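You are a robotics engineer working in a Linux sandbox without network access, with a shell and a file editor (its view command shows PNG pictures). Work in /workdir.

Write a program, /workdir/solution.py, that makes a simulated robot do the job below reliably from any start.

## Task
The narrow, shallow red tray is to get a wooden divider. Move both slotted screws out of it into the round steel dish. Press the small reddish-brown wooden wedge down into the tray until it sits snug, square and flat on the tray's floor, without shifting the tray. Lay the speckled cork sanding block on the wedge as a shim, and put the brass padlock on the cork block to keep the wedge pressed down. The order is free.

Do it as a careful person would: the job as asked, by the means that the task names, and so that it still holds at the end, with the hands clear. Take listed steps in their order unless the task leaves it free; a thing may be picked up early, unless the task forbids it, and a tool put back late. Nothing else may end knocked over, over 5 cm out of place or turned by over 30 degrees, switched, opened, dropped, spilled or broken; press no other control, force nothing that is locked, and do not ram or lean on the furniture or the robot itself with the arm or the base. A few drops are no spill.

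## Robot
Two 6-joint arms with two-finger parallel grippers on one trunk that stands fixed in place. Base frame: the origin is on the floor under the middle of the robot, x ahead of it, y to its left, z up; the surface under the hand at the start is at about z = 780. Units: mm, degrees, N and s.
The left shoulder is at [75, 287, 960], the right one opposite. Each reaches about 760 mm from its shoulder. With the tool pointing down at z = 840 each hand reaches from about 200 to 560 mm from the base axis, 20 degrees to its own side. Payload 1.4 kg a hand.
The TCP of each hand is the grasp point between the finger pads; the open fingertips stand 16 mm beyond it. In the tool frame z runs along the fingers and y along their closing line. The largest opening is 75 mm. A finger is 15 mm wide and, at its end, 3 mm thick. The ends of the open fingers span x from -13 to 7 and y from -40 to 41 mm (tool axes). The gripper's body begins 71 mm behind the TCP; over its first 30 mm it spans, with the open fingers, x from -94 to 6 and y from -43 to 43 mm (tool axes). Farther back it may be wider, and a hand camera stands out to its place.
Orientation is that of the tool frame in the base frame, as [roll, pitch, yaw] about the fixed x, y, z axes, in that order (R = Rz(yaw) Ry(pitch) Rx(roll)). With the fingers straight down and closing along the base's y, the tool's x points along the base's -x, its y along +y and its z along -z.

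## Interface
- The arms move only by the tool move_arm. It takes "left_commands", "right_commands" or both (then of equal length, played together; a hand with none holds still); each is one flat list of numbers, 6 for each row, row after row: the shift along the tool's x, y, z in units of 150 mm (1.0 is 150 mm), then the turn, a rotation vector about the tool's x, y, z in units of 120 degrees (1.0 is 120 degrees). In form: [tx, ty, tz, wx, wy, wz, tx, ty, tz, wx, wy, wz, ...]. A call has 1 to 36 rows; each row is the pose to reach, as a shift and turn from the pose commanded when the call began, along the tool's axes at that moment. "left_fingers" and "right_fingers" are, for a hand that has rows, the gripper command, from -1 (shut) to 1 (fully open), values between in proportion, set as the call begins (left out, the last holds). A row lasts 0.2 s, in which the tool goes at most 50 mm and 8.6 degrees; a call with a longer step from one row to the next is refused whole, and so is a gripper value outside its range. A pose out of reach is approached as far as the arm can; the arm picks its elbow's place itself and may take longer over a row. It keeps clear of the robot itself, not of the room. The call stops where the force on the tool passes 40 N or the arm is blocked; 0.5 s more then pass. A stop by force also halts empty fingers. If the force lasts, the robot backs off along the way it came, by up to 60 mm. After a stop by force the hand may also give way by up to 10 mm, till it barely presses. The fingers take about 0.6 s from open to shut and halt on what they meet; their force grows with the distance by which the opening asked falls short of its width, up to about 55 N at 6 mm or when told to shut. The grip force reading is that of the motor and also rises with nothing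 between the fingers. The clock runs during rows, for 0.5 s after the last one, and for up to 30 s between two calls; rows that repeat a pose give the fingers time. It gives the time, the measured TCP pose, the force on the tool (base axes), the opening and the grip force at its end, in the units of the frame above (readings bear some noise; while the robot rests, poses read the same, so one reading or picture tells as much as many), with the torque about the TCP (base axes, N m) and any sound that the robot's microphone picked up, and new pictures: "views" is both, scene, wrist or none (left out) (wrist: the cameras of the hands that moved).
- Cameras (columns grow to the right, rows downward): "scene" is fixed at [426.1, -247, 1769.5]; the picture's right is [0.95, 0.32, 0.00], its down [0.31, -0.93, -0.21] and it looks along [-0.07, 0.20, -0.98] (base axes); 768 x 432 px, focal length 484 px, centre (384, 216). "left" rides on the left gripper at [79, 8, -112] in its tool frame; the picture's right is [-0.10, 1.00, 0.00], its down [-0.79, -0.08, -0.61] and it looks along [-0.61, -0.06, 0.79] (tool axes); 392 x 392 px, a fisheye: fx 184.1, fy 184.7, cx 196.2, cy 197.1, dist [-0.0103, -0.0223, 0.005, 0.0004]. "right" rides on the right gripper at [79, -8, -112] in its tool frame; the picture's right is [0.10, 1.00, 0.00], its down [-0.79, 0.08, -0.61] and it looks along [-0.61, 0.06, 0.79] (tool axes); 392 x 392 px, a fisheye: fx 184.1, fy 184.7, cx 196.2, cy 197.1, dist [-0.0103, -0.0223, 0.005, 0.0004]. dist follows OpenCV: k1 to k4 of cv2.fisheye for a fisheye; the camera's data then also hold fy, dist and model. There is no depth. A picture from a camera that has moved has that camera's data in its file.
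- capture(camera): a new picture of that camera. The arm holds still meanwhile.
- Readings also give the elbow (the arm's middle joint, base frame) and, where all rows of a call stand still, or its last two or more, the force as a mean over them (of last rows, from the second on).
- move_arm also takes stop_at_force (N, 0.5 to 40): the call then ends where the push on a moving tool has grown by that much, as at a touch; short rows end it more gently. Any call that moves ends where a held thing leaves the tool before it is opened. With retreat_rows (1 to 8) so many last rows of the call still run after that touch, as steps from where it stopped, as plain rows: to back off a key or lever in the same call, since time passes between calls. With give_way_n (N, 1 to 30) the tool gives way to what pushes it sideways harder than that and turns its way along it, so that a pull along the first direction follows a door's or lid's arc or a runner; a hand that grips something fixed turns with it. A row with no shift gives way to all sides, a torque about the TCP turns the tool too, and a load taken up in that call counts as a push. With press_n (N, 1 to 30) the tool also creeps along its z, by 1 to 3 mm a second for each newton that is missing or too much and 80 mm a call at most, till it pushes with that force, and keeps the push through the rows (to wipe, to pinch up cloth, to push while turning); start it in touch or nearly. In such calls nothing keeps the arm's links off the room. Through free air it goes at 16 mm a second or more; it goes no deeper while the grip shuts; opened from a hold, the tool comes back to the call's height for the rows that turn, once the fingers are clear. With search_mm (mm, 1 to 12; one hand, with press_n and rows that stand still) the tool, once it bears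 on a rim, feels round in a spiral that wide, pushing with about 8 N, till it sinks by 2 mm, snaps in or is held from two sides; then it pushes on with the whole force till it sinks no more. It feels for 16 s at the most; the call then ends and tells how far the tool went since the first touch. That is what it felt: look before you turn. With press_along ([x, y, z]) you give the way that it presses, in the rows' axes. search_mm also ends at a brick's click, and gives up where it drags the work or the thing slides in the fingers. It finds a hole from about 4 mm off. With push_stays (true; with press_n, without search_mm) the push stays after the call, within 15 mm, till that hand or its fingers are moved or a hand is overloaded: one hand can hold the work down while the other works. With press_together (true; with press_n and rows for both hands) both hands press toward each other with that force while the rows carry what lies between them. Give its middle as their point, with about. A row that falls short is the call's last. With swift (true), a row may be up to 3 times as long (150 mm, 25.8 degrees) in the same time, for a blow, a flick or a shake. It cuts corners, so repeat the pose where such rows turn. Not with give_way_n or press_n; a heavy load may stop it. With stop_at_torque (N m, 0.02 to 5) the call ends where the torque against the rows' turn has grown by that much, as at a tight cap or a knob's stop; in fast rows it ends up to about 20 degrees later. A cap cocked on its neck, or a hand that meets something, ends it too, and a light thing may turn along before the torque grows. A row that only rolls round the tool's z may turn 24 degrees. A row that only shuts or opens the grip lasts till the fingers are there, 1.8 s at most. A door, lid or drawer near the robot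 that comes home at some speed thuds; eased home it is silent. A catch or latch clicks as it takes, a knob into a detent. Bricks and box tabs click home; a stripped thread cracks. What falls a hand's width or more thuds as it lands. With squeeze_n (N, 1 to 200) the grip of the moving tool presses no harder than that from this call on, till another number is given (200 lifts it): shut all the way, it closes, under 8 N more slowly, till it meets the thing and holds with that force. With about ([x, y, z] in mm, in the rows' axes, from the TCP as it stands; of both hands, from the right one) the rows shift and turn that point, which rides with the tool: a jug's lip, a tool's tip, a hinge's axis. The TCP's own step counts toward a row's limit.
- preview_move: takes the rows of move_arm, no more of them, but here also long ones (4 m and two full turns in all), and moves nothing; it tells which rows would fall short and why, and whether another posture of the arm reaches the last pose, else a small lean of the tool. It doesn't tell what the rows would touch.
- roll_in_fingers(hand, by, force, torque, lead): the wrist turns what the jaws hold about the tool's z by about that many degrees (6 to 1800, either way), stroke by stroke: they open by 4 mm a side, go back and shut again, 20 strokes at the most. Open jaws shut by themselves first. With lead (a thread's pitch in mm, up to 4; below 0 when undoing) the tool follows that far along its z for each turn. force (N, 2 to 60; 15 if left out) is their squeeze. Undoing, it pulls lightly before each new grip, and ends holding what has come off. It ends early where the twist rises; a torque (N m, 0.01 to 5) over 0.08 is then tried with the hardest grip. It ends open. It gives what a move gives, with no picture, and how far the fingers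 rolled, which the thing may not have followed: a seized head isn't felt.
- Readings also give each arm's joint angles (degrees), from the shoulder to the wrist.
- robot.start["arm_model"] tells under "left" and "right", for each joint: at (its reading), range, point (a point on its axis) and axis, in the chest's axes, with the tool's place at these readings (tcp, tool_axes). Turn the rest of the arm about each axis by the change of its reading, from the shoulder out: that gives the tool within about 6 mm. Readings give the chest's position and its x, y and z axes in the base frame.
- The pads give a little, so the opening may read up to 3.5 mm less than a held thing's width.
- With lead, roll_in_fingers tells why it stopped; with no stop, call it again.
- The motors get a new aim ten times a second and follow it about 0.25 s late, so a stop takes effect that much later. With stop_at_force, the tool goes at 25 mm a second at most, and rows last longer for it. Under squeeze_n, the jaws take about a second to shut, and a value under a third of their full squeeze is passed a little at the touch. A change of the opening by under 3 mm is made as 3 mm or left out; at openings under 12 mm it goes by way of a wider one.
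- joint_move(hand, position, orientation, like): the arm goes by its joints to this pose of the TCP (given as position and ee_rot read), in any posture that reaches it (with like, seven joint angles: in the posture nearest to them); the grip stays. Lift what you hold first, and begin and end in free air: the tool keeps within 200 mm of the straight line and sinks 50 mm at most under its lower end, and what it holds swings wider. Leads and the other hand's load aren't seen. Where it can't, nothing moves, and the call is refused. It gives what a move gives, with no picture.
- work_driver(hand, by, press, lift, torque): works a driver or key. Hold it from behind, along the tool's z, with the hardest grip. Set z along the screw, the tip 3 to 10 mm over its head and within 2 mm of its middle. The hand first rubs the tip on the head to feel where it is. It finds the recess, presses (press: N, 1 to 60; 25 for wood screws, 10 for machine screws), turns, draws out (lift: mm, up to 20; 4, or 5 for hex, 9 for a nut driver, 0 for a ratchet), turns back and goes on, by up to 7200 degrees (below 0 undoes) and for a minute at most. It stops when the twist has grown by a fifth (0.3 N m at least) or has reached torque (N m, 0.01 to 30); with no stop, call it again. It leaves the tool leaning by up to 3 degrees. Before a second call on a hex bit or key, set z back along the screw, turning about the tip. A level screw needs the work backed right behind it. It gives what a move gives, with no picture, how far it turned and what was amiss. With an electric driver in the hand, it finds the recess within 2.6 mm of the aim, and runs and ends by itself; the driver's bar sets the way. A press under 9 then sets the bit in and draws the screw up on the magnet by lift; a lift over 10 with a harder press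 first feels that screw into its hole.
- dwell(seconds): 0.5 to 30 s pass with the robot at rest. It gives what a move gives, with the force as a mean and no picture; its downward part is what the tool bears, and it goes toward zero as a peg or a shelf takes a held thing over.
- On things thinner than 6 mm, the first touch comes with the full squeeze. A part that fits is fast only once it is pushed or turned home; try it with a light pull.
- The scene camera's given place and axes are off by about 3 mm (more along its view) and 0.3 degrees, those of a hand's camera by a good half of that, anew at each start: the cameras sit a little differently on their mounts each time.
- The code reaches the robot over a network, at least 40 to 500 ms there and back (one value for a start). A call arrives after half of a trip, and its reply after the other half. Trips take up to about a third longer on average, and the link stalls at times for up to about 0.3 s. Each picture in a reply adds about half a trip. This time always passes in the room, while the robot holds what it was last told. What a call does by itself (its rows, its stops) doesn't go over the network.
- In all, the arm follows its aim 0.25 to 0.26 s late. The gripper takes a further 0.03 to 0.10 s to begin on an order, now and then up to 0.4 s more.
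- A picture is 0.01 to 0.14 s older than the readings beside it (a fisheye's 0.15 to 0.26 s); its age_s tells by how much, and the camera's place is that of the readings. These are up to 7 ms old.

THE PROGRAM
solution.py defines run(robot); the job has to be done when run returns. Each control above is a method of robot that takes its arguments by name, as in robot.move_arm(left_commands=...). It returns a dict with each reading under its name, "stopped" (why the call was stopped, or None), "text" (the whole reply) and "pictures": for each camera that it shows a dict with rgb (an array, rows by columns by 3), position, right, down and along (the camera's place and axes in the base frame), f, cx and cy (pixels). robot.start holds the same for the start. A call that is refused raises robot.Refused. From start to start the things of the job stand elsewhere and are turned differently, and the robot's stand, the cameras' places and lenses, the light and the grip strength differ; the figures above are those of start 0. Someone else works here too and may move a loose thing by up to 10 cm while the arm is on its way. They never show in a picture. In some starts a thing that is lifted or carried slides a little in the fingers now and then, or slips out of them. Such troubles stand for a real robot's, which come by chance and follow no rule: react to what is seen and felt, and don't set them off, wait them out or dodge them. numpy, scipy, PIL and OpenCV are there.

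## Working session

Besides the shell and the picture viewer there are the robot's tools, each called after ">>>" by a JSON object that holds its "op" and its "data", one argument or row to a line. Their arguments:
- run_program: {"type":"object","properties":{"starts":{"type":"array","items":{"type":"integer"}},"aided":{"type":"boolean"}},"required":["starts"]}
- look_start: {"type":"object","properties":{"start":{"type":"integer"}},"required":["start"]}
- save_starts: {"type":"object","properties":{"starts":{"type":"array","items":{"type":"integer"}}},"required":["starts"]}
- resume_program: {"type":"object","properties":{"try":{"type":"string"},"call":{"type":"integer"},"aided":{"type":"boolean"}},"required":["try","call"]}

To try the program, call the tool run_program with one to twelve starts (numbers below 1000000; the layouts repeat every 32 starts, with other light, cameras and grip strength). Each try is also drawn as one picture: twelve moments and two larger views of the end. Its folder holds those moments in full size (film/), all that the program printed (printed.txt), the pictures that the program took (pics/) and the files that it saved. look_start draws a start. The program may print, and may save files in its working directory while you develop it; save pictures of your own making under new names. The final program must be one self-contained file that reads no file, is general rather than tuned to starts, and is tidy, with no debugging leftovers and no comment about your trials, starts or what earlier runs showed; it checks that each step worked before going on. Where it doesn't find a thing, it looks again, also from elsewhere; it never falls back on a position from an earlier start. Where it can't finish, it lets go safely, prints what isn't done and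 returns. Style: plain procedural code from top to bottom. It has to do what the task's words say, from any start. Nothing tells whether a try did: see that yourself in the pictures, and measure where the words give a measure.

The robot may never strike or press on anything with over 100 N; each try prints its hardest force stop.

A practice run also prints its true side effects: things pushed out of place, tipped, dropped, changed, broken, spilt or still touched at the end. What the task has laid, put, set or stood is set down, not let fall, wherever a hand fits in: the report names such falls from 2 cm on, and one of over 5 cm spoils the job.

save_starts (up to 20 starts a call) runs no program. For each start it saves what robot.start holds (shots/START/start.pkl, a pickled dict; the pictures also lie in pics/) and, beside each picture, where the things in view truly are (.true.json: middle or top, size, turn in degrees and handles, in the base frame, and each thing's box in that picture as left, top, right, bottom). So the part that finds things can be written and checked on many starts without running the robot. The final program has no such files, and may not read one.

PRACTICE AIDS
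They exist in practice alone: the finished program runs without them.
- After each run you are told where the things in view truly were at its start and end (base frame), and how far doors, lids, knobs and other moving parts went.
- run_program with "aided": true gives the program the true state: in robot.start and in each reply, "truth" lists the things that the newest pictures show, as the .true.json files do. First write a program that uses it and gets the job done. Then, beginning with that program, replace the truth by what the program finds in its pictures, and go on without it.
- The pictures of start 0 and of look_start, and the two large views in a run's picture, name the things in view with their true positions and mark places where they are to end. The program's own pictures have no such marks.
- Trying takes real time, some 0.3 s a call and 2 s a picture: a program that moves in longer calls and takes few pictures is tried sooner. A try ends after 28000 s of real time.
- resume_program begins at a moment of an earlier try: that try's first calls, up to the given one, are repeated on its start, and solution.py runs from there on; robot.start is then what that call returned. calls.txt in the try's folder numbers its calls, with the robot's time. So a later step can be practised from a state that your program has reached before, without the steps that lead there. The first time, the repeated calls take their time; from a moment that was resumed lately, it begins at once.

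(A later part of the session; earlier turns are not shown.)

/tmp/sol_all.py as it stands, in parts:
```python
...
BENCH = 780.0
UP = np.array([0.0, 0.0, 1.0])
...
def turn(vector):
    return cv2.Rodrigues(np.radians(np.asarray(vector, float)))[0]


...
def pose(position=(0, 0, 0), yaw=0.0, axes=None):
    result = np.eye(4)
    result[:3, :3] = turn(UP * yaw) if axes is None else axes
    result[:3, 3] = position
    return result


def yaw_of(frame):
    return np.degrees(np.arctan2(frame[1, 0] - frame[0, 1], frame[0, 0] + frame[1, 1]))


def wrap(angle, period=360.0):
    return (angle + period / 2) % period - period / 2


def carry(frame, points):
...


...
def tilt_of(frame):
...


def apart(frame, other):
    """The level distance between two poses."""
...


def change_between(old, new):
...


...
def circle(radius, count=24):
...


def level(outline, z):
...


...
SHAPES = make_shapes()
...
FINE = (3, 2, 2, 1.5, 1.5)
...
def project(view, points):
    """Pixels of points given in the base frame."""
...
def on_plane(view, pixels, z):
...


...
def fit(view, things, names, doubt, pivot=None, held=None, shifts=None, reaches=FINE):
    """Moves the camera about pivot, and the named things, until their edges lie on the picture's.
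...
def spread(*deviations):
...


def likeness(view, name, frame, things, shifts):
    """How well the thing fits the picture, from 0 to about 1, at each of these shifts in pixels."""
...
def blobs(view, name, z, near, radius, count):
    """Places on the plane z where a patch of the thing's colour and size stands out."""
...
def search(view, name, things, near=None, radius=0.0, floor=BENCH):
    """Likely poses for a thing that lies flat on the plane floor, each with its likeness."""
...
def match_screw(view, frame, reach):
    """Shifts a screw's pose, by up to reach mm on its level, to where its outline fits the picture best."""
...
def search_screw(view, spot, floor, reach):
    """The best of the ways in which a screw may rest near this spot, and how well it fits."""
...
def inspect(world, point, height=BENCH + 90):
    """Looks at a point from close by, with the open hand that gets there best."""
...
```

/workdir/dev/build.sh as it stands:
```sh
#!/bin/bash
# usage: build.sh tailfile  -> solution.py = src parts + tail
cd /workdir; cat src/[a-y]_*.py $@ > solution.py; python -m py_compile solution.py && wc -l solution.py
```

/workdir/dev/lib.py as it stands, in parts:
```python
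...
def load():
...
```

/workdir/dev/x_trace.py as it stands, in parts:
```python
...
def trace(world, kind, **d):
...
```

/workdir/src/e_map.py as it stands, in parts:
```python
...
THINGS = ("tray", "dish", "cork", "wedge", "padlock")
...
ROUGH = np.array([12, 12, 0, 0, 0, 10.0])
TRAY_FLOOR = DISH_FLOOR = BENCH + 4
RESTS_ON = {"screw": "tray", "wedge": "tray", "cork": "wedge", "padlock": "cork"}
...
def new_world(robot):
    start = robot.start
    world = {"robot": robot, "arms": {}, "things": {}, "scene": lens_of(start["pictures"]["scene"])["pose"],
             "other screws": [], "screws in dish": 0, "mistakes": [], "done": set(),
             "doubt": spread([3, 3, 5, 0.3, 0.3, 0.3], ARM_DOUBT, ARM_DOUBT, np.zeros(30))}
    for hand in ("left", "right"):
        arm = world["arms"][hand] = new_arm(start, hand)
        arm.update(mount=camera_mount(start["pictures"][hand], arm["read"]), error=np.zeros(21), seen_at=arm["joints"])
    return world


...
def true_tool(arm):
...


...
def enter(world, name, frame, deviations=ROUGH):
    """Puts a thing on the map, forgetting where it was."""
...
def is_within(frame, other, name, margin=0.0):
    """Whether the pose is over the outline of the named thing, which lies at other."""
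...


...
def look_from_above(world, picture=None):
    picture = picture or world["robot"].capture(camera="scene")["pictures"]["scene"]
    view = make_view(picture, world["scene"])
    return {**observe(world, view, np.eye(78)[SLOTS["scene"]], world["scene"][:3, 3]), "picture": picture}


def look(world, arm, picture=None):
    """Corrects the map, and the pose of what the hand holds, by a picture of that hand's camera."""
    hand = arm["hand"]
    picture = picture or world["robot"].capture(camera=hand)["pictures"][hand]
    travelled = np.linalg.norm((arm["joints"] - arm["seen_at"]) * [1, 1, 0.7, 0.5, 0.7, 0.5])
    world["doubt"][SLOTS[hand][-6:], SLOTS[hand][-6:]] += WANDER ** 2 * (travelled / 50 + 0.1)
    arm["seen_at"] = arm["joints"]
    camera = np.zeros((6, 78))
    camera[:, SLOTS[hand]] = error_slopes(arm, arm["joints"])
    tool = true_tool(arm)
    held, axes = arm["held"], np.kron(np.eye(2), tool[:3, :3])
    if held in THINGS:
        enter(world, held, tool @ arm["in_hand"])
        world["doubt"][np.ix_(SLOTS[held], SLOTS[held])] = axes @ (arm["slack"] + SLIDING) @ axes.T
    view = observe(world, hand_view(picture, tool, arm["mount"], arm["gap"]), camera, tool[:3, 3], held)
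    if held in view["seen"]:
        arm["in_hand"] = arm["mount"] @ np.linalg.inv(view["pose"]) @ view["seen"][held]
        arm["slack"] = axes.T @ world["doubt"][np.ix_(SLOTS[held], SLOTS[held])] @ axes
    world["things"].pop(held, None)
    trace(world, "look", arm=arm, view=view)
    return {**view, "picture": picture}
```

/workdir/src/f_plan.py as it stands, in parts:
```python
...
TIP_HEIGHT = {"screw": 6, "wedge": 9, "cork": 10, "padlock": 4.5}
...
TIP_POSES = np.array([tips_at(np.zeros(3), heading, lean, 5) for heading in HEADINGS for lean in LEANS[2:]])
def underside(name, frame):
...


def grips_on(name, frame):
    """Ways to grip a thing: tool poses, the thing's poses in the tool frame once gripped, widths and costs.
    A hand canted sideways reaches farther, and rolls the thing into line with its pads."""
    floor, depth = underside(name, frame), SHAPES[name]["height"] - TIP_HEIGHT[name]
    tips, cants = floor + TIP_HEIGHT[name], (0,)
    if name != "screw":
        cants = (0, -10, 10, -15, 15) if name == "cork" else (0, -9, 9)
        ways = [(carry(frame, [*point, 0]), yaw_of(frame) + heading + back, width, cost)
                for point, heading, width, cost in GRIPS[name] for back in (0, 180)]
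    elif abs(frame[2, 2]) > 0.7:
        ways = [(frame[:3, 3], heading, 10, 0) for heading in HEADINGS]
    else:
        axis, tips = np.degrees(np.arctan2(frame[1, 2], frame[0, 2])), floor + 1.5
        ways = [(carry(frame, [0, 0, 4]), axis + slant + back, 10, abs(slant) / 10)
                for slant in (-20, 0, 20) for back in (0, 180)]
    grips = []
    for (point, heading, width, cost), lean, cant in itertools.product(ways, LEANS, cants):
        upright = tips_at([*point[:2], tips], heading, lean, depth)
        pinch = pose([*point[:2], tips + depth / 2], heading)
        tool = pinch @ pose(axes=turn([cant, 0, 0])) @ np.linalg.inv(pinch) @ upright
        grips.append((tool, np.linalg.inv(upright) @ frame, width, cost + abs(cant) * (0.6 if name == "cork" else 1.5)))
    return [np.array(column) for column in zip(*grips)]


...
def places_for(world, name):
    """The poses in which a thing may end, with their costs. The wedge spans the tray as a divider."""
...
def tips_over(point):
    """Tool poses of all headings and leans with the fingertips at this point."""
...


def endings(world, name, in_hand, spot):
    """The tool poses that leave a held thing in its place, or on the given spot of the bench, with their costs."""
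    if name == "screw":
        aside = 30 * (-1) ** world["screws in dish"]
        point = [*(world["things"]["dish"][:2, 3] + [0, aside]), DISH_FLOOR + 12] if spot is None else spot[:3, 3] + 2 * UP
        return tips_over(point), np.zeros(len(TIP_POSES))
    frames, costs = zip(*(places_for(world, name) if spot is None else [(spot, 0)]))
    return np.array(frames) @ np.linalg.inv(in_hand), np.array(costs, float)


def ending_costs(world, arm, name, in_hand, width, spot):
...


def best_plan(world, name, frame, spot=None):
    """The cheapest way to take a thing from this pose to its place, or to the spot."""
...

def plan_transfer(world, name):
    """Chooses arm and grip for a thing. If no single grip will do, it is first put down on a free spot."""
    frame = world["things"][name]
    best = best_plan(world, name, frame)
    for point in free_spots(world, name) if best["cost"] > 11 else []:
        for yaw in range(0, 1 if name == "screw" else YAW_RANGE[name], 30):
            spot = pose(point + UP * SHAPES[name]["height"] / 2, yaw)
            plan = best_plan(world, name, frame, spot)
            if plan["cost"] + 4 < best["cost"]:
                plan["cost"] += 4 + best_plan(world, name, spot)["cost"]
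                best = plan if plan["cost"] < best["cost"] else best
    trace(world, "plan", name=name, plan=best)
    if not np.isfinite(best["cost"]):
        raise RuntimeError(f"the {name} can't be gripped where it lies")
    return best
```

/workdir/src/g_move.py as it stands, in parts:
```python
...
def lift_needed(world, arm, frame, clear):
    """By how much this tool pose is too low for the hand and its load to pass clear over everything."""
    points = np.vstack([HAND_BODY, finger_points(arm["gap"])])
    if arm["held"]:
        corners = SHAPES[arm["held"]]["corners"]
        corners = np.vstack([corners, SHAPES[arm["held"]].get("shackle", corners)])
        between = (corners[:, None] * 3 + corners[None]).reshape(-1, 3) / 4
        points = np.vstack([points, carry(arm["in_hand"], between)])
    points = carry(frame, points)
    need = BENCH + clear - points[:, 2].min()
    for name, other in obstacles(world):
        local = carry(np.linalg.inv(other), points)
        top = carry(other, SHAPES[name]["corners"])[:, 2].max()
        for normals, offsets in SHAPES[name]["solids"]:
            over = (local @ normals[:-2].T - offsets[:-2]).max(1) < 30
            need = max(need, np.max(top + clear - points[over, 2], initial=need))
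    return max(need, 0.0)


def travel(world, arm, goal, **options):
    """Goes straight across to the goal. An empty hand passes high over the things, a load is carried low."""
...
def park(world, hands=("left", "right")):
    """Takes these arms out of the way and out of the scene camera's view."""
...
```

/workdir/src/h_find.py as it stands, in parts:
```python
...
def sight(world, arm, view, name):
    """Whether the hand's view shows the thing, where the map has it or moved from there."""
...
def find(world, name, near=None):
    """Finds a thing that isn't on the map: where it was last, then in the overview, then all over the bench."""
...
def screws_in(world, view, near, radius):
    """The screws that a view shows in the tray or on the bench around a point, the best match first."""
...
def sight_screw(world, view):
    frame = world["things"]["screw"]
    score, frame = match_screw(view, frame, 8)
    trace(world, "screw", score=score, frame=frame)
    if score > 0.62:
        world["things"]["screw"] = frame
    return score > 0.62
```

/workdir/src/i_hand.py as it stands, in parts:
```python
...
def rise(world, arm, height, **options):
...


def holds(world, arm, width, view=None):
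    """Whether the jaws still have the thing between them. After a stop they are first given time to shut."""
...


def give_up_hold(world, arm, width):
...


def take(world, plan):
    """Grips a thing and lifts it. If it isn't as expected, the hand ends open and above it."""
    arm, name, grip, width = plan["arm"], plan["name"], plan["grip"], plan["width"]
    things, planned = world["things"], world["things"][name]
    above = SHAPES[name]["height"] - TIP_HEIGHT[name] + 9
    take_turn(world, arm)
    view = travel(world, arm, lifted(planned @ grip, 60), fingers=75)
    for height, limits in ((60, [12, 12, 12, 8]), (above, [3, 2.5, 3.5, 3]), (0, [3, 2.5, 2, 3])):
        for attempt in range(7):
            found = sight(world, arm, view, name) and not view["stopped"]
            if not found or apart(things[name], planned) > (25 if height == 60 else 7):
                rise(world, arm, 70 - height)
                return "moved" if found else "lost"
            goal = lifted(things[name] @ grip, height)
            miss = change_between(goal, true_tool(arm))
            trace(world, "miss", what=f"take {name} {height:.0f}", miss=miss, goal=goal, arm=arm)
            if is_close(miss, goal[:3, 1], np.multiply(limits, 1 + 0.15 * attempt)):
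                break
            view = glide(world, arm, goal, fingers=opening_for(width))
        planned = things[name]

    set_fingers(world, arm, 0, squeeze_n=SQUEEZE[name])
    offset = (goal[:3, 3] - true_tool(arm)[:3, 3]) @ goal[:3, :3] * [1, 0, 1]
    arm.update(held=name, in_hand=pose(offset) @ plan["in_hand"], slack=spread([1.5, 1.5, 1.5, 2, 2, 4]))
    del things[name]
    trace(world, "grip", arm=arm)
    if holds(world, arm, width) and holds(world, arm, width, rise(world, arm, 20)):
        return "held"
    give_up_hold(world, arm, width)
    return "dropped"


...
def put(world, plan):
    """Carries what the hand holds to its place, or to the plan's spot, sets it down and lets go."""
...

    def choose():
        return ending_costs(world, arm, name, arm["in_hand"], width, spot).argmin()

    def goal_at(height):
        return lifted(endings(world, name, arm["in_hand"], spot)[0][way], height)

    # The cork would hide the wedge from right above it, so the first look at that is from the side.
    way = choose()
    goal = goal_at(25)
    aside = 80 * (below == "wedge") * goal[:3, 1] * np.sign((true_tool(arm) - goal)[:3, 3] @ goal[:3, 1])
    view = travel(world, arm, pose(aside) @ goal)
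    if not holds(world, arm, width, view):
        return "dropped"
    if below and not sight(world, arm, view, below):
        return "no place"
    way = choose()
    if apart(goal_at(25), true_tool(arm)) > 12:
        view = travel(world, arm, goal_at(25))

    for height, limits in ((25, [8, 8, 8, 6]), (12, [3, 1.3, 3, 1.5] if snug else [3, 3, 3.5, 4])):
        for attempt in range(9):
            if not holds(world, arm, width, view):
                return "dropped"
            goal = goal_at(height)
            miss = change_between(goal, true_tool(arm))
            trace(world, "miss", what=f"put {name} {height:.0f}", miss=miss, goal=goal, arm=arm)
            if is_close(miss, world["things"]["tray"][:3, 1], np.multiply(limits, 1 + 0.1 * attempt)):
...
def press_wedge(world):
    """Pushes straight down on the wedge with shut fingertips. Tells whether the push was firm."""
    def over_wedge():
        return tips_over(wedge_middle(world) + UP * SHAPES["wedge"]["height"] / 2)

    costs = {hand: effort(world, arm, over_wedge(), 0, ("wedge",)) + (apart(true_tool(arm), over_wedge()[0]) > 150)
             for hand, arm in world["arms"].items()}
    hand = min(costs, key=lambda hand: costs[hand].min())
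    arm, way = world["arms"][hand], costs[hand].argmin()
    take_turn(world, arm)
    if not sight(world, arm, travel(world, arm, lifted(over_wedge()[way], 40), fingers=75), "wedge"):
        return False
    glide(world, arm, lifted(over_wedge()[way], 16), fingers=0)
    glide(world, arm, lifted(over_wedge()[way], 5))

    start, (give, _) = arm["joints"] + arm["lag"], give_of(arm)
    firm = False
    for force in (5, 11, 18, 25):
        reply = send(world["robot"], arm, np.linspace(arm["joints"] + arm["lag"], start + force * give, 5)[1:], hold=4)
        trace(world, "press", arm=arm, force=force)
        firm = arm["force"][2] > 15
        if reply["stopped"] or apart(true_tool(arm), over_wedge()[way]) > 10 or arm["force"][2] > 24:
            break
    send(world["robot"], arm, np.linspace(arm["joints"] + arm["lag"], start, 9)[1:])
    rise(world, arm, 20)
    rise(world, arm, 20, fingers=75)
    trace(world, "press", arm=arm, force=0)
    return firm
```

View /tmp/m.png

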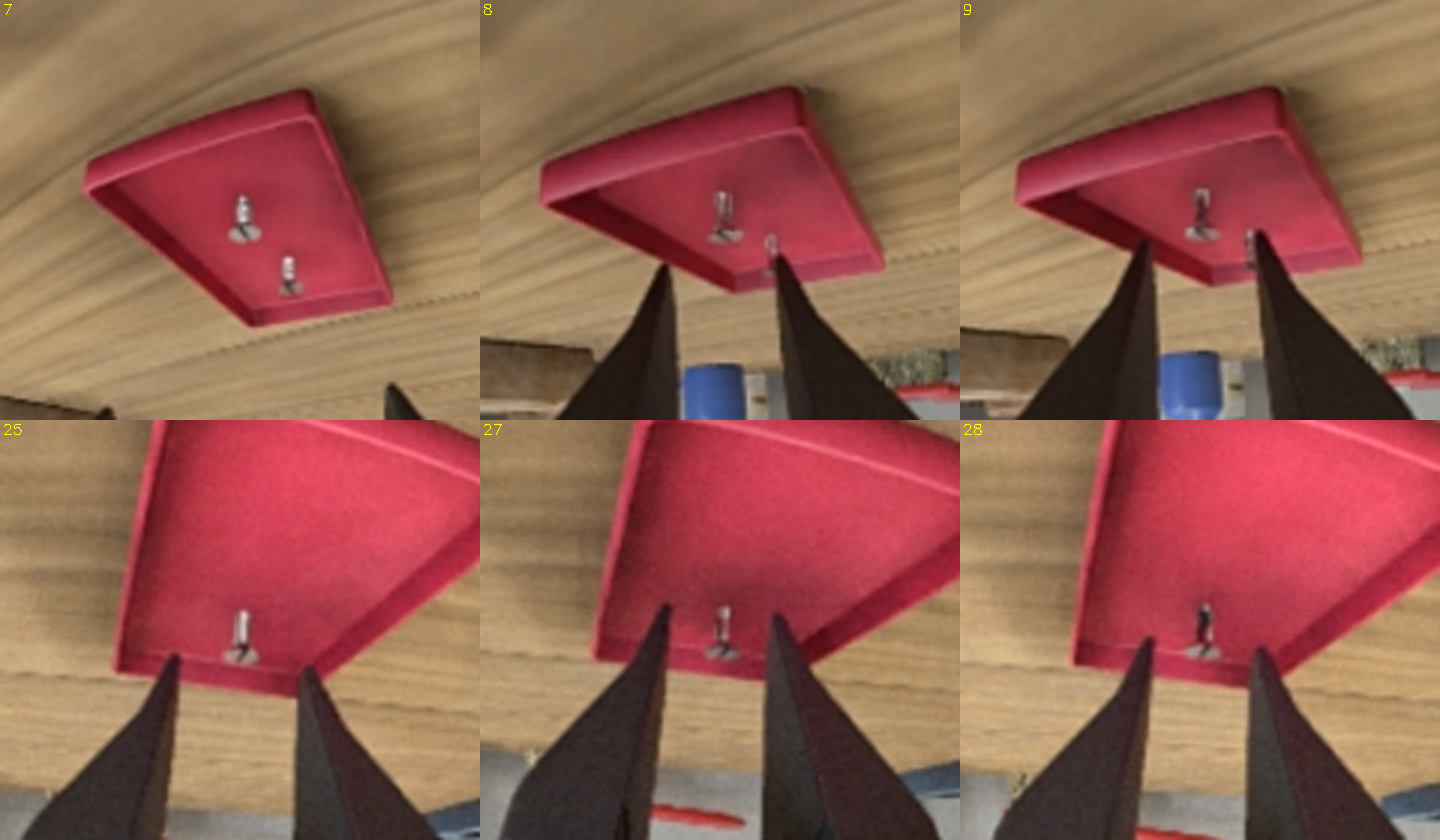

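```bash
cd /workdir; python - <<'EOF'
import re
def sub(f, a, b):
    s=open(f).read(); assert s.count(a)==1, (f, a, s.count(a)); open(f,'w').write(s.replace(a,b))

# drop points all over the dish
sub('src/f_plan.py','''    if name == "screw":
        aside = 30 * (-1) ** world["screws in dish"]
        point = [*(world["things"]["dish"][:2, 3] + [0, aside]), DISH_FLOOR + 12] if spot is None else spot[:3, 3] + 2 * UP
        return tips_over(point), np.zeros(len(TIP_POSES))
''','''    if name == "screw" and spot is not None:
        return tips_over(spot[:3, 3] + UP), np.zeros(len(TIP_POSES))
    if name == "screw":
        points = level(world["things"]["dish"][:2, 3] + np.vstack([[0, 0], circle(27, 8)]), DISH_FLOOR + 13)
        costs = [0.5 * (index > 0) + 3 * any(np.linalg.norm(point[:2] - other[:2, 3]) < 15 for other in world["in dish"])
                 for index, point in enumerate(points)]
        return np.vstack([tips_over(point) for point in points]), np.repeat(costs, len(TIP_POSES))
''')
sub('src/e_map.py','''"other screws": [], "screws in dish": 0, "mistakes": [], "done": set(),''','''"other screws": [], "in dish": [], "trail": [], "mistakes": [], "done": set(),''')
sub('src/h_find.py','''    if score > 0.62:
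        world["things"]["screw"] = frame
    return score > 0.62''','''    if score > 0.7:
        world["things"]["screw"] = frame
    return score > 0.5


def find_screws(world):
    """The screws in the tray or, if it has none, those on the bench along the way on which one was last carried."""
    world["things"].pop("screw", None)
    for height in (BENCH + 90, BENCH + 60):
        for point in [None] + world["trail"]:
            if point is None:
                view = inspect(world, world["things"]["tray"][:3, 3], height)
                if not sight(world, arm_of(world, view), view, "tray"):
                    find(world, "tray")
                    view = inspect(world, world["things"]["tray"][:3, 3], height)
                screws = screws_in(world, view, world["things"]["tray"][:3, 3], 130)
            else:
                screws = screws_in(world, inspect(world, point, height), point, 130)
            if screws:
                return screws
    return []''')
EOF
grep -n "screws in dish" src/*.py; python - <<'EOF'
import json
for s in (0,1):
    t=json.load(open(f'/workdir/shots/{s}/pics/000_scene.true.json')) if False else None
EOF
ls shots/0 shots/0/pics; python -c "
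import json,glob
t=json.load(open(glob.glob('/workdir/shots/0/pics/*scene*.true.json')[0]))
for x in (t if isinstance(t,list) else t['things']): print({k:v for k,v in x.items() if k not in ('box',)})
" | cut -c1-220
```

```text
src/j_job.py:33:        if world["screws in dish"] == 2:
src/j_job.py:41:        world["screws in dish"] += transfer(world, "screw") == "placed"
shots/0:
pics
start.pkl

shots/0/pics:
000_left.json
000_left.png
000_left.true.json
000_right.json
000_right.png
000_right.true.json
000_scene.json
000_scene.png
000_scene.true.json
{'name': 'steel dish', 'centre': [474.0, 86.0, 790.0], 'size': [110.0, 110.0, 20.0], 'yaw': 159.0, 'tilt': 0, 'foot_top_z': [780.0, 800.0]}
{'name': 'wood offcut', 'centre': [329.0, -1.0, 789.0], 'size': [58.0, 45.0, 18.0], 'yaw': 147.0, 'tilt': 0, 'foot_top_z': [780.0, 798.0]}
{'name': 'screw tray', 'top': [526.0, -88.0, 784.0], 'size': [124.0, 64.0], 'yaw': 5.0}
{'name': 'sanding block', 'centre': [486.0, -318.0, 795.0], 'size': [110.0, 62.0, 30.0], 'yaw': -129.0, 'tilt': 0, 'foot_top_z': [780.0, 810.0]}
{'name': 'padlock', 'centre': [320.0, -90.0, 787.0], 'size': [40.0, 62.0, 15.0], 'yaw': -148.0, 'tilt': 0, 'foot_top_z': [780.0, 795.0]}
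{'name': 'stay nut', 'centre': [454.0, 93.0, 788.0], 'size': [20.0, 17.0, 8.0], 'yaw': 159.0, 'tilt': 0, 'foot_top_z': [784.0, 792.0]}
{'name': 'stay nut', 'centre': [477.0, 65.0, 788.0], 'size': [20.0, 17.0, 8.0], 'yaw': -176.0, 'tilt': 0, 'foot_top_z': [784.0, 792.0]}
{'name': 'stay nut', 'centre': [490.0, 99.0, 788.0], 'size': [20.0, 17.0, 8.0], 'yaw': -151.0, 'tilt': 0, 'foot_top_z': [784.0, 792.0]}
{'name': 'red screw tray', 'centre': [526.0, -88.0, 786.0], 'size': [130.0, 70.0, 12.0], 'yaw': 5.0, 'tilt': 0, 'foot_top_z': [780.0, 792.0]}
{'name': 'middle bench drawer', 'centre': [440.0, 60.0, 650.0], 'handles': [[268.0, 60.0, 666.0]], 'moves': 'slides', 'axis': [-1.0, 0.0, 0.0], 'now': 0.0, 'shut_open': [0.0, 328.0]}
{'name': 'hardwood block', 'centre': [640.0, -385.0, 805.0], 'size': [130.0, 110.0, 50.0], 'yaw': -177.0, 'tilt': 0, 'foot_top_z': [780.0, 830.0]}
{'name': 'right bench drawer', 'centre': [440.0, -434.0, 650.0], 'handles': [[268.0, -433.0, 666.0]], 'moves': 'slides', 'axis': [-1.0, 0.0, 0.0], 'now': 0.0, 'shut_open': [0.0, 328.0]}
```

```bash
cd /workdir; python - <<'EOF'
def sub(f, a, b, n=1):
    s=open(f).read(); assert s.count(a)==n, (f, a, s.count(a)); open(f,'w').write(s.replace(a,b))

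sub('src/f_plan.py','DISH_FLOOR + 13)','DISH_FLOOR + 16)')
# views know their arm
sub('src/e_map.py','''world["scene"][:3, 3]), "picture": picture}''','''world["scene"][:3, 3]), "picture": picture, "arm": None}''')
sub('src/e_map.py','''    return {**view, "picture": picture}
''','''    return {**view, "picture": picture, "arm": arm}


def look_again(world, view):
    """Reads a view's picture anew, for things that have been put on the map since."""
    if view["arm"] is None:
        view.update(look_from_above(world, view["picture"]))
    else:
        view.update(look(world, view["arm"], view["picture"]))
''')
sub('src/e_map.py','''"mistakes": [], "done": set(),''','''"mistakes": [], "pressed": False,''')

# grips follow a leaning thing
sub('src/f_plan.py','''    floor, depth = underside(name, frame), SHAPES[name]["height"] - TIP_HEIGHT[name]
''','''    lying, frame = frame, frame if name == "screw" else pose(frame[:3, 3], yaw_of(frame))
    floor, depth = underside(name, frame), SHAPES[name]["height"] - TIP_HEIGHT[name]
''')
sub('src/f_plan.py','''        tool = pinch @ pose(axes=turn([cant, 0, 0])) @ np.linalg.inv(pinch) @ upright
''','''        tool = lying @ np.linalg.inv(frame) @ pinch @ pose(axes=turn([cant, 0, 0])) @ np.linalg.inv(pinch) @ upright
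''')
sub('src/f_plan.py','''def plan_transfer(world, name):
    """Chooses arm and grip for a thing. If no single grip will do, it is first put down on a free spot."""
    frame = world["things"][name]
    best = best_plan(world, name, frame)
''','''def plan_transfer(world, name, aside):
    """Chooses arm and grip for a thing. If it is to go aside, or no single grip will do, it is put on a free spot."""
    frame = world["things"][name]
    best = {"cost": np.inf} if aside else best_plan(world, name, frame)
''')
# carry over anything that may have been moved into the way
sub('src/g_move.py','need = BENCH + clear - points[:, 2].min()','need = BENCH + 35 - points[:, 2].min()')
EOF
cat > src/h_find.py <<'EOF'


# ---------------------------------------------------------------- finding things

LEANING = np.array([5, 5, 5, 8, 8, 5.0])


def floors_for(world, name):
    """The heights on which a thing may rest, each with the thing that it then rests on."""
    things = world["things"]
    below = RESTS_ON.get(name)
    if below not in things:
        return [(BENCH, None)]
    return [(BENCH, None), (TRAY_FLOOR if below == "tray" else things[below][2, 3] + SHAPES[below]["height"] / 2, below)]


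def is_over(name, frame, other, place):
    """Whether some part of a thing's outline is over another thing."""
    corners = carry(frame, level(SHAPES[name]["outline"], 0))
    points = np.vstack([corners, (corners + np.roll(corners, 1, 0)) / 2, frame[:3, 3]])
    return any(is_within(pose(point), place, other, 2) for point in points)


def leaning_poses(view, name, frame, others):
    """Poses near this one in which a thing that has fallen may lean on another, each with its likeness."""
    found = []
    for tilt in ((0, 0, 0), (9, 0, 0), (-9, 0, 0), (0, 9, 0), (0, -9, 0)):
        start = pose(on_plane(view, project(view, frame[:3, 3]), frame[2, 3] + 4), axes=frame[:3, :3] @ turn(tilt))
        leaning = fit(view, {**others, name: start}, [name], spread(np.zeros(6), LEANING), reaches=(7, 5, 5) + FINE)
        leaning = leaning["things"][name]
        if 4 < tilt_of(leaning) < 30 and underside(name, leaning) > BENCH - 4:
            found.append((likeness(view, name, leaning, others, np.zeros((1, 2)))[0], leaning))
    return found


def spot_thing(world, view, name, near=None, radius=0.0):
    """Searches a view for a thing, and puts it on the map if it is there."""
    things = world["things"]
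    others = {other: things[other] for other in THINGS if other in things and other != name}
    under = [other for other in others if name in RESTS_ON and THINGS.index(other) < THINGS.index(name)]
    best = (0.5, None, None)
    for floor, below in floors_for(world, name):
        area = (near, radius) if below is None else (others[below][:3, 3], 70)
        trials = [(score, frame) for score, frame in search(view, name, others, *area, floor)
                  if view["arm"] or not any(name == other and apart(frame, place) < 20 for other, place in world["mistakes"])]
        for rank, (score, frame) in enumerate(sorted(trials, key=lambda trial: -trial[0])):
            on = {other for other in under if is_within(frame, others[other], other, 8)}
            if score > best[0] and (below in on if below else not on):
                best = (score, frame, ROUGH if not below else [12, 12, 1.5, 2, 2, 10])
            if view["arm"] and rank < 3 and any(is_over(name, frame, other, others[other]) for other in under):
                for score, leaning in leaning_poses(view, name, frame, others):
                    best = (score - 0.06, leaning, LEANING) if score - 0.06 > best[0] else best
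    trace(world, "spot", name=name, score=best[0], frame=best[1], view=view)
    if best[1] is not None:
        enter(world, name, *best[1:])
        look_again(world, view)
    return best[1] is not None


def is_covered(world, name):
    """The things that the map has on top of this one."""
    things = world["things"]
    return [other for other in ("padlock", "cork", "wedge") if other in things and name in things
            and underside(other, things[other]) > things[name][2, 3] - 4 and other != name
            and things[other][2, 3] > things[name][2, 3] and is_over(other, things[other], name, things[name])]


def survey(world):
    """Looks over the whole bench with the arms out of the way, for whatever isn't where the map has it."""
    park(world)
    view = world["overview"] = look_from_above(world)
    for name in THINGS:
        if name not in view["seen"] and not is_covered(world, name):
            spot_thing(world, view, name)
    return view


def sight(world, view, name):
    """Whether the view shows the thing, where the map has it or moved from there, maybe with what it lies on."""
    things = world["things"]
    if name == "screw":
        return sight_screw(world, view)
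    if name not in view["seen"]:
        below = RESTS_ON.get(name)
        if below in things and name in is_covered(world, below):
            sight(world, view, below)
        spot_thing(world, view, name, things[name][:3, 3], 150)
    return name in view["seen"]


def find(world, name, trail=()):
    """Finds a thing that isn't where the map has it: along its trail, then in the overview, then all over the bench."""
    world["things"].pop(name, None)
    sweep = [np.array([x, y, BENCH]) for x in (380, 560) for y in (0, -180, 180, -360, 360)]
    for point in [*trail, None, *sweep]:
        if point is None:
            survey(world)
        else:
            spot_thing(world, inspect(world, point, BENCH + 135), name, point, 200)
        if name in world["things"]:
            return
    raise RuntimeError(f"the {name} can't be found")


def view_of(world, name, height):
    """A close view that shows the thing."""
    for _ in range(3):
        if name not in world["things"]:
            find(world, name)
        point = world["things"][name][:3, 3]
        view = inspect(world, point, height)
        if sight(world, view, name) and apart(world["things"][name], pose(point)) < 30:
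            return view
        if name not in view["seen"]:
            world["mistakes"].append((name, world["things"].pop(name)))
    raise RuntimeError(f"the {name} can't be seen from close by")


def screws_in(world, view, near, radius):
    """The screws that a view shows in the tray or on the bench around a point, the best match first."""
    things, found = world["things"], []
    for floor, below in floors_for(world, "screw"):
        for spot in blobs(view, "screw", floor + 7, near, radius, 12):
            on = {name for name in set(THINGS) & set(things) if is_within(pose(spot), things[name], name, 2)}
            if on == ({below} if below else set()):
                found.append(search_screw(view, spot, floor, 7))
    chosen = []
    for score, frame in sorted(found, key=lambda trial: -trial[0]):
        if score > 0.7 and all(apart(frame, other) > 12 for other in chosen):
            chosen.append(frame)
    trace(world, "screws", found=found, view=view)
    return chosen


def sight_screw(world, view):
    score, frame = match_screw(view, world["things"]["screw"], 8)
    trace(world, "screw", score=score, frame=frame)
    if score > 0.7:
        world["things"]["screw"] = frame
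    return score > 0.5


def find_screws(world):
    """The screws on the bench where one may have been left, or else those in the tray."""
    for height in (BENCH + 90, BENCH + 65):
        for point in world["trail"]:
            screws = screws_in(world, inspect(world, point, height), point, 130)
            if screws:
                return screws
        screws = screws_in(world, view_of(world, "tray", height), world["things"]["tray"][:3, 3], 130)
        if screws:
            return screws
    return []
EOF
python - <<'EOF'
def sub(f, a, b, n=1):
    s=open(f).read(); assert s.count(a)==n, (f, a, s.count(a)); open(f,'w').write(s.replace(a,b))
f='/workdir/src/i_hand.py'
s=open(f).read().replace('sight(world, arm, ','sight(world, '); open(f,'w').write(s)
sub(f,'''    del things[name]
''','''    plan["origin"] = things.pop(name)
''')
sub(f,'''    def choose():
        return ending_costs(world, arm, name, arm["in_hand"], width, spot).argmin()

''','')
sub(f,'''    way = choose()
    goal = goal_at(25)
    aside = 80 * (below == "wedge") * goal[:3, 1] * np.sign((true_tool(arm) - goal)[:3, 3] @ goal[:3, 1])
    view = travel(world, arm, pose(aside) @ goal)
    if not holds(world, arm, width, view):
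        return "dropped"
    if below and not sight(world, view, below):
        return "no place"
    way = choose()
    if apart(goal_at(25), true_tool(arm)) > 12:
        view = travel(world, arm, goal_at(25))
''','''    way, sighted = None, False
    for attempt in range(5):
        costs = ending_costs(world, arm, name, arm["in_hand"], width, spot)
        way = way if way is not None and costs[way] < costs.min() + 2 else costs.argmin()
        goal = goal_at(25)
        if sighted and apart(goal, true_tool(arm)) < 12:
            break
        if below and (attempt == 4 or not np.isfinite(costs[way])):
            return "no place"
        side = goal[:3, 1] * np.sign((true_tool(arm) - goal)[:3, 3] @ goal[:3, 1])
        view = travel(world, arm, pose(80 * side * (below == "wedge" and not sighted)) @ goal)
        if not holds(world, arm, width, view):
            return "dropped"
        sighted = below is None or (sighted and below == "wedge") or sight(world, view, below)
        if not sighted:
            sight(world, look_from_above(world), below)
''')
sub(f,'''    if name != "screw":
        enter(world, name, pose([*frame[:2, 3], rest[2, 3]], yaw_of(frame)), [2, 2, 1, 2, 2, 3])
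''','''    if name != "screw":
        enter(world, name, pose([*frame[:2, 3], rest[2, 3]], yaw_of(frame)), [2, 2, 1, 2, 2, 3])
    elif below:
        world["in dish"].append(frame)
''')
sub(f,'''    rise(world, arm, 20, fingers=75)
    trace(world, "press", arm=arm, force=0)
    return firm
''','''    view = rise(world, arm, 20, fingers=75)
    trace(world, "press", arm=arm, force=0)
    return sight(world, view, "wedge") and firm
''')
EOF
cat > src/j_job.py <<'EOF'


# ---------------------------------------------------------------- the job

STACK = ("wedge", "cork", "padlock")


def is_placed(world, name):
    """Whether the map has the thing flat in its place."""
    things = world["things"]
    if name not in things or RESTS_ON[name] not in things or "wedge" not in things:
        return False
    frame = things[name]
    place = min((place for place, _ in places_for(world, name)), key=lambda place: abs(wrap(yaw_of(place) - yaw_of(frame))))
    miss = change_between(place, frame)
    trace(world, "check", name=name, miss=miss)
    return apart(place, frame) < 10 and abs(miss[2]) < 3.5 and tilt_of(frame) < 5 and (name != "wedge" or abs(miss[5]) < 5)


def transfer(world, name, aside=False):
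    """One attempt to take a thing to its place. Gives points near which it has to be sought if it got lost."""
    start = world["things"][name]
    plan = plan_transfer(world, name, aside)
    arm = plan["arm"]
    outcome = take(world, plan)
    if outcome == "held":
        outcome = put(world, plan)
        if outcome == "no place":
            outcome = put(world, {**plan, "spot": plan["origin"]})
            plan["spot"] = plan["origin"]
            find(world, "dish" if name == "screw" else RESTS_ON[name])
        if outcome == "dropped":
            give_up_hold(world, arm, plan["width"])
    elif outcome == "lost":
        world["mistakes"].append((name, start))
    trace(world, "outcome", name=name, outcome=outcome)
    if outcome == "placed" and name == "screw" and plan["spot"] is not None:
        return [plan["spot"][:3, 3]]
    if outcome in ("lost", "dropped"):
        end = true_tool(arm)
        return list(np.linspace(end[:3, 3], start[:3, 3], int(apart(start, end) / 120 + 1.5)))
    return []


def clear_tray(world):
    for _ in range(10):
        screws = find_screws(world) if len(world["in dish"]) < 2 else []
        if not screws:
            return
        world["things"]["screw"], world["other screws"] = screws[0], screws[1:]
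        world["trail"] = transfer(world, "screw") or (world["trail"] if not world["in dish"] else [])
        world["things"].pop("screw", None)
        world["other screws"] = []


def build_stack(world):
    """Does the lowest step of the stack that isn't done, again and again, and checks it all at the end."""
    checked = False
    for _ in range(24):
        name = next((name for name in STACK if not is_placed(world, name)), None)
        if name != "wedge" and not world["pressed"] and not is_covered(world, "wedge"):
            world["pressed"] = press_wedge(world)
        elif name is None and checked:
            return
        elif name is None:
            sight(world, view_of(world, "cork", BENCH + 140), "padlock")
            checked = True
        elif name not in world["things"]:
            find(world, name)
        else:
            top = (is_covered(world, name) + [name])[0]
            world["pressed"] &= top != "wedge"
            checked = False
            trail = transfer(world, top, aside=top != name)
            if trail:
                find(world, top, trail)


def run(robot):
    world = new_world(robot)
    try:
        survey(world)
        for name in ("tray", "dish"):
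            if name not in world["things"]:
                find(world, name)
        clear_tray(world)
        build_stack(world)
    except RuntimeError as trouble:
        print("Stopped:", trouble)
    park(world)
    print("screws", len(world["in dish"]), "pressed", world["pressed"], [is_placed(world, name) for name in STACK])
EOF
dev/build.sh dev/x_trace.py; grep -n 'THINGS =' src/*.py
```

```text
1589 solution.py
src/e_map.py:8:THINGS = ("tray", "dish", "cork", "wedge", "padlock")
```

```bash
cd /workdir; python - <<'EOF'
def sub(f, a, b, n=1):
    s=open(f).read(); assert s.count(a)==n, (f, a, s.count(a)); open(f,'w').write(s.replace(a,b))
sub('src/h_find.py','''    under = [other for other in others if name in RESTS_ON and THINGS.index(other) < THINGS.index(name)]
''','''    under = list(others) if name in RESTS_ON else []
''')
sub('src/j_job.py','''        if outcome == "no place":
            outcome = put(world, {**plan, "spot": plan["origin"]})
            plan["spot"] = plan["origin"]
            find(world, "dish" if name == "screw" else RESTS_ON[name])
        if outcome == "dropped":
            give_up_hold(world, arm, plan["width"])
''','''        unsure = outcome == "no place"
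        if unsure:
            plan["spot"] = plan["origin"]
            outcome = put(world, plan)
        if outcome == "dropped":
            give_up_hold(world, arm, plan["width"])
        if unsure:
            view_of(world, "dish" if name == "screw" else RESTS_ON[name], BENCH + 135)
''')
sub('src/j_job.py','''transfer(world, "screw") or (world["trail"] if not world["in dish"] else [])''','''transfer(world, "screw") + world["trail"]''')
sub('src/j_job.py','''    checked = False
    for _ in range(24):''','''    checked, presses = False, 0
    for _ in range(24):''')
sub('src/j_job.py','''        if name != "wedge" and not world["pressed"] and not is_covered(world, "wedge"):
            world["pressed"] = press_wedge(world)
''','''        if name != "wedge" and not world["pressed"] and presses < 3 and not is_covered(world, "wedge"):
            world["pressed"], presses = press_wedge(world), presses + 1
''')
EOF
dev/build.sh dev/x_trace.py; python -m pyflakes solution.py 2>/dev/null | head
```

```text
1591 solution.py
```

>>> {"op": "run_program", "data": {
  "starts": [1,2,4,11,15,26],
  "aided": true
}}

```text
start 1: the program ran to its end; ended at 254 s after 101 calls; force stops 0; side effects: none; picture: runs/012_start1/film.png
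truly, at the start (base frame, mm): steel dish middle [624.0, 72.0, 790.0], turned -156.0 degrees; wood offcut middle [467.0, -75.0, 789.0], turned 134.0 degrees; screw tray top [628.0, -70.0, 784.0], turned 170.0 degrees; sanding block middle [487.0, -209.0, 795.0], turned 101.0 degrees; padlock middle [433.0, 111.0, 787.0], turned -7.0 degrees; red screw tray middle [628.0, -70.0, 786.0], turned 170.0 degrees; stay nut middle [605.0, 63.0, 788.0], turned -156.0 degrees; stay nut middle [626.0, 93.0, 788.0], turned -106.0 degrees; stay nut middle [641.0, 60.0, 788.0], turned -131.0 degrees; middle bench drawer middle [540.0, 60.0, 650.0], slid to 0.0 (shut 0.0, open 328.0)
truly, at the end (base frame, mm): steel dish middle [624.0, 72.0, 790.0], turned -156.0 degrees; wood offcut middle [628.0, -69.0, 793.0], turned 80.0 degrees; screw tray top [628.0, -70.0, 784.0], turned 170.0 degrees; sanding block middle [626.0, -67.0, 817.0], turned 21.0 degrees; padlock middle [639.0, -65.0, 839.0], turned -70.0 degrees; right bench drawer middle [540.0, -434.0, 650.0], slid to 0.0 (shut 0.0, open 328.0)
truly, parts that move: middle bench drawer slides from 0 (shut) to 328 (open) mm: 0 at the start, 0 to 0 on the way, 0 at the end; right bench drawer slides from 0 (shut) to 328 (open) mm: 0 at the start, 0 to 0 on the way, 0 at the end; near latch rod of the blue locker door slides from 0 (shut) to 16 (open) mm: 0 at the start, 0 to 0 on the way, 0 at the end
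screws 2 pressed True [np.True_, True, True]
calls 101 t 253.5

start 2: the program ran to its end; ended at 305 s after 113 calls; force stops 0; side effects: none; picture: runs/012_start2/film.png
truly, at the start (base frame, mm): steel dish middle [475.0, 258.0, 790.0], turned 13.0 degrees; wood offcut middle [536.0, -109.0, 789.0], turned -11.0 degrees; screw tray top [567.0, 22.0, 784.0], turned 163.0 degrees; sanding block middle [534.0, -249.0, 795.0], turned 80.0 degrees; padlock middle [378.0, 94.0, 787.0], turned -24.0 degrees; stay nut middle [469.0, 238.0, 788.0], turned 63.0 degrees; red screw tray middle [567.0, 22.0, 786.0], turned 163.0 degrees; stay nut middle [461.0, 273.0, 788.0], turned 38.0 degrees; stay nut middle [495.0, 263.0, 788.0], turned 13.0 degrees; middle bench drawer middle [490.0, 110.0, 650.0], slid to 0.0 (shut 0.0, open 328.0)
truly, at the end (base frame, mm): steel dish middle [475.0, 258.0, 790.0], turned 13.0 degrees; wood offcut middle [567.0, 26.0, 793.0], turned -107.0 degrees; screw tray top [567.0, 22.0, 784.0], turned 163.0 degrees; sanding block middle [574.0, 27.0, 817.0], turned 28.0 degrees; padlock middle [559.0, 24.0, 839.0], turned 73.0 degrees; stay nut middle [461.0, 273.0, 788.0], turned 38.0 degrees; stay nut middle [469.0, 238.0, 788.0], turned 63.0 degrees; stay nut middle [496.0, 263.0, 788.0], turned 13.0 degrees; right bench drawer middle [490.0, -383.0, 650.0], slid to 0.0 (shut 0.0, open 328.0); left bench drawer middle [490.0, 603.0, 650.0], slid to 0.0 (shut 0.0, open 328.0)
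truly, parts that move: middle bench drawer slides from 0 (shut) to 328 (open) mm: 0 at the start, 0 to 0 on the way, 0 at the end; left bench drawer slides from 0 (shut) to 328 (open) mm: 0 at the start, 0 to 0 on the way, 0 at the end; right bench drawer slides from 0 (shut) to 328 (open) mm: 0 at the start, 0 to 0 on the way, 0 at the end; near latch rod of the blue locker door slides from 0 (shut) to 16 (open) mm: 0 at the start, 0 to 0 on the way, 0 at the end; latch spindle of the blue locker door turns from 0 (shut) to 60 (open) degrees: 0 at the start, 0 to 0 on the way, 0 at the end
screws 2 pressed True [np.True_, True, True]
calls 113 t 304.8

start 4: the program ran to its end; ended at 411 s after 144 calls; force stops 0; side effects: none; picture: runs/012_start4/film.png
truly, at the start (base frame, mm): steel dish middle [578.0, 251.0, 790.0], turned 179.0 degrees; wood offcut middle [458.0, -61.0, 789.0], turned 154.0 degrees; screw tray top [625.0, 14.0, 784.0], turned 163.0 degrees; sanding block middle [625.0, -156.0, 795.0], turned 27.0 degrees; padlock middle [458.0, 254.0, 787.0], turned -73.0 degrees; stay nut middle [557.0, 251.0, 788.0], turned 179.0 degrees; stay nut middle [588.0, 232.0, 788.0], turned -156.0 degrees; stay nut middle [589.0, 269.0, 788.0], turned -131.0 degrees; red screw tray middle [625.0, 14.0, 786.0], turned 163.0 degrees; middle bench drawer middle [540.0, 160.0, 650.0], slid to 0.0 (shut 0.0, open 328.0)
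truly, at the end (base frame, mm): steel dish middle [578.0, 251.0, 790.0], turned 179.0 degrees; wood offcut middle [629.0, 13.0, 793.0], turned 73.0 degrees; screw tray top [630.0, 13.0, 784.0], turned 163.0 degrees; sanding block middle [630.0, 13.0, 817.0], turned 29.0 degrees; padlock middle [641.0, 10.0, 839.0], turned -107.0 degrees; stay nut middle [557.0, 251.0, 788.0], turned 179.0 degrees; stay nut middle [589.0, 269.0, 788.0], turned -131.0 degrees; stay nut middle [588.0, 232.0, 788.0], turned -156.0 degrees
truly, parts that move: middle bench drawer slides from 0 (shut) to 328 (open) mm: 0 at the start, 0 to 0 on the way, 0 at the end; narrow cupboard door turns from 0 (shut) to 88 (open) degrees: 86 at the start, 86 to 86 on the way, 86 at the end; near latch rod of the blue locker door slides from 0 (shut) to 16 (open) mm: 0 at the start, 0 to 0 on the way, 0 at the end; right bench drawer slides from 0 (shut) to 328 (open) mm: 0 at the start, 0 to 0 on the way, 0 at the end; latch spindle of the blue locker door turns from 0 (shut) to 60 (open) degrees: 0 at the start, 0 to 0 on the way, 0 at the end; left bench drawer slides from 0 (shut) to 328 (open) mm: 0 at the start, 0 to 0 on the way, 0 at the end
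screws 1 pressed True [np.True_, True, True]
calls 144 t 410.5

start 11: the program ran to its end; ended at 408 s after 148 calls; force stops 0; side effects: none; picture: runs/012_start11/film.png
truly, at the start (base frame, mm): steel dish middle [647.0, 168.0, 790.0], turned 5.0 degrees; wood offcut middle [496.0, -21.0, 789.0], turned -53.0 degrees; screw tray top [598.0, 19.0, 784.0], turned -105.0 degrees; sanding block middle [519.0, -193.0, 795.0], turned 4.0 degrees; padlock middle [538.0, 212.0, 787.0], turned -5.0 degrees; red screw tray middle [598.0, 19.0, 786.0], turned -105.0 degrees; stay nut middle [635.0, 185.0, 788.0], turned 30.0 degrees; stay nut middle [638.0, 149.0, 788.0], turned 55.0 degrees; stay nut middle [668.0, 169.0, 788.0], turned 5.0 degrees
truly, at the end (base frame, mm): steel dish middle [647.0, 168.0, 790.0], turned 5.0 degrees; wood offcut middle [597.0, 16.0, 793.0], turned -15.0 degrees; screw tray top [597.0, 19.0, 784.0], turned -106.0 degrees; sanding block middle [600.0, 19.0, 817.0], turned 29.0 degrees; padlock middle [590.0, 21.0, 839.0], turned 74.0 degrees
truly, parts that move: middle bench drawer slides from 0 (shut) to 328 (open) mm: 0 at the start, 0 to 0 on the way, 0 at the end; near latch rod of the blue locker door slides from 0 (shut) to 16 (open) mm: 0 at the start, 0 to 0 on the way, 0 at the end; right bench drawer slides from 0 (shut) to 328 (open) mm: 0 at the start, 0 to 0 on the way, 0 at the end; latch spindle of the blue locker door turns from 0 (shut) to 60 (open) degrees: 0 at the start, 0 to 0 on the way, 0 at the end; left bench drawer slides from 0 (shut) to 328 (open) mm: 0 at the start, 0 to 0 on the way, 0 at the end
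screws 2 pressed True [np.True_, True, True]
calls 148 t 407.5

start 15: the program ran to its end; ended at 243 s after 86 calls; force stops 0; side effects: none; picture: runs/012_start15/film.png
truly, at the start (base frame, mm): steel dish middle [631.0, 277.0, 790.0], turned -104.0 degrees; wood offcut middle [474.0, -221.0, 789.0], turned -140.0 degrees; screw tray top [535.0, 69.0, 784.0], turned 15.0 degrees; sanding block middle [600.0, -227.0, 795.0], turned 106.0 degrees; padlock middle [471.0, 177.0, 787.0], turned -116.0 degrees; red screw tray middle [535.0, 69.0, 786.0], turned 15.0 degrees; stay nut middle [626.0, 256.0, 788.0], turned -104.0 degrees; stay nut middle [616.0, 291.0, 788.0], turned -54.0 degrees; stay nut middle [651.0, 283.0, 788.0], turned -79.0 degrees; middle bench drawer middle [590.0, 110.0, 650.0], slid to 0.0 (shut 0.0, open 328.0)
truly, at the end (base frame, mm): steel dish middle [631.0, 277.0, 790.0], turned -104.0 degrees; wood offcut middle [535.0, 66.0, 793.0], turned -74.0 degrees; screw tray top [536.0, 68.0, 784.0], turned 15.0 degrees; sanding block middle [538.0, 68.0, 817.0], turned -135.0 degrees; padlock middle [544.0, 62.0, 839.0], turned -120.0 degrees; stay nut middle [616.0, 291.0, 788.0], turned -54.0 degrees
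truly, parts that move: middle bench drawer slides from 0 (shut) to 328 (open) mm: 0 at the start, 0 to 0 on the way, 0 at the end; near latch rod of the blue locker door slides from 0 (shut) to 16 (open) mm: 0 at the start, 0 to 0 on the way, 0 at the end; latch spindle of the blue locker door turns from 0 (shut) to 60 (open) degrees: 0 at the start, 0 to 0 on the way, 0 at the end; left bench drawer slides from 0 (shut) to 328 (open) mm: 0 at the start, 0 to 0 on the way, 0 at the end; right bench drawer slides from 0 (shut) to 328 (open) mm: 0 at the start, 0 to 0 on the way, 0 at the end
screws 2 pressed True [np.True_, True, True]
calls 86 t 242.8

start 26: the program ran to its end; ended at 263 s after 105 calls; force stops 0; side effects: none; picture: runs/012_start26/film.png
truly, at the start (base frame, mm): steel dish middle [530.0, 113.0, 790.0], turned -9.0 degrees; wood offcut middle [365.0, -59.0, 789.0], turned -152.0 degrees; screw tray top [578.0, -100.0, 784.0], turned 127.0 degrees; sanding block middle [542.0, -292.0, 795.0], turned -95.0 degrees; padlock middle [449.0, 236.0, 787.0], turned -163.0 degrees; stay nut middle [517.0, 96.0, 788.0], turned 41.0 degrees; stay nut middle [522.0, 132.0, 788.0], turned 16.0 degrees; stay nut middle [551.0, 110.0, 788.0], turned -9.0 degrees; red screw tray middle [578.0, -100.0, 786.0], turned 127.0 degrees; middle bench drawer middle [490.0, 110.0, 650.0], slid to 0.0 (shut 0.0, open 328.0)
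truly, at the end (base frame, mm): steel dish middle [530.0, 113.0, 790.0], turned -9.0 degrees; wood offcut middle [575.0, -102.0, 793.0], turned -144.0 degrees; screw tray top [577.0, -101.0, 784.0], turned 127.0 degrees; sanding block middle [577.0, -101.0, 817.0], turned -143.0 degrees; padlock middle [583.0, -95.0, 839.0], turned -53.0 degrees; right bench drawer middle [490.0, -384.0, 650.0], slid to 0.0 (shut 0.0, open 328.0); left bench drawer middle [491.0, 603.0, 650.0], slid to 0.0 (shut 0.0, open 328.0); stay nut middle [522.0, 132.0, 788.0], turned 16.0 degrees
truly, parts that move: middle bench drawer slides from 0 (shut) to 328 (open) mm: 0 at the start, 0 to 0 on the way, 0 at the end; left bench drawer slides from 0 (shut) to 328 (open) mm: 0 at the start, 0 to 0 on the way, 0 at the end; right bench drawer slides from 0 (shut) to 328 (open) mm: 0 at the start, 0 to 0 on the way, 0 at the end; near latch rod of the blue locker door slides from 0 (shut) to 16 (open) mm: 0 at the start, 0 to 0 on the way, 0 at the end
screws 2 pressed True [np.True_, True, True]
calls 105 t 262.9
```

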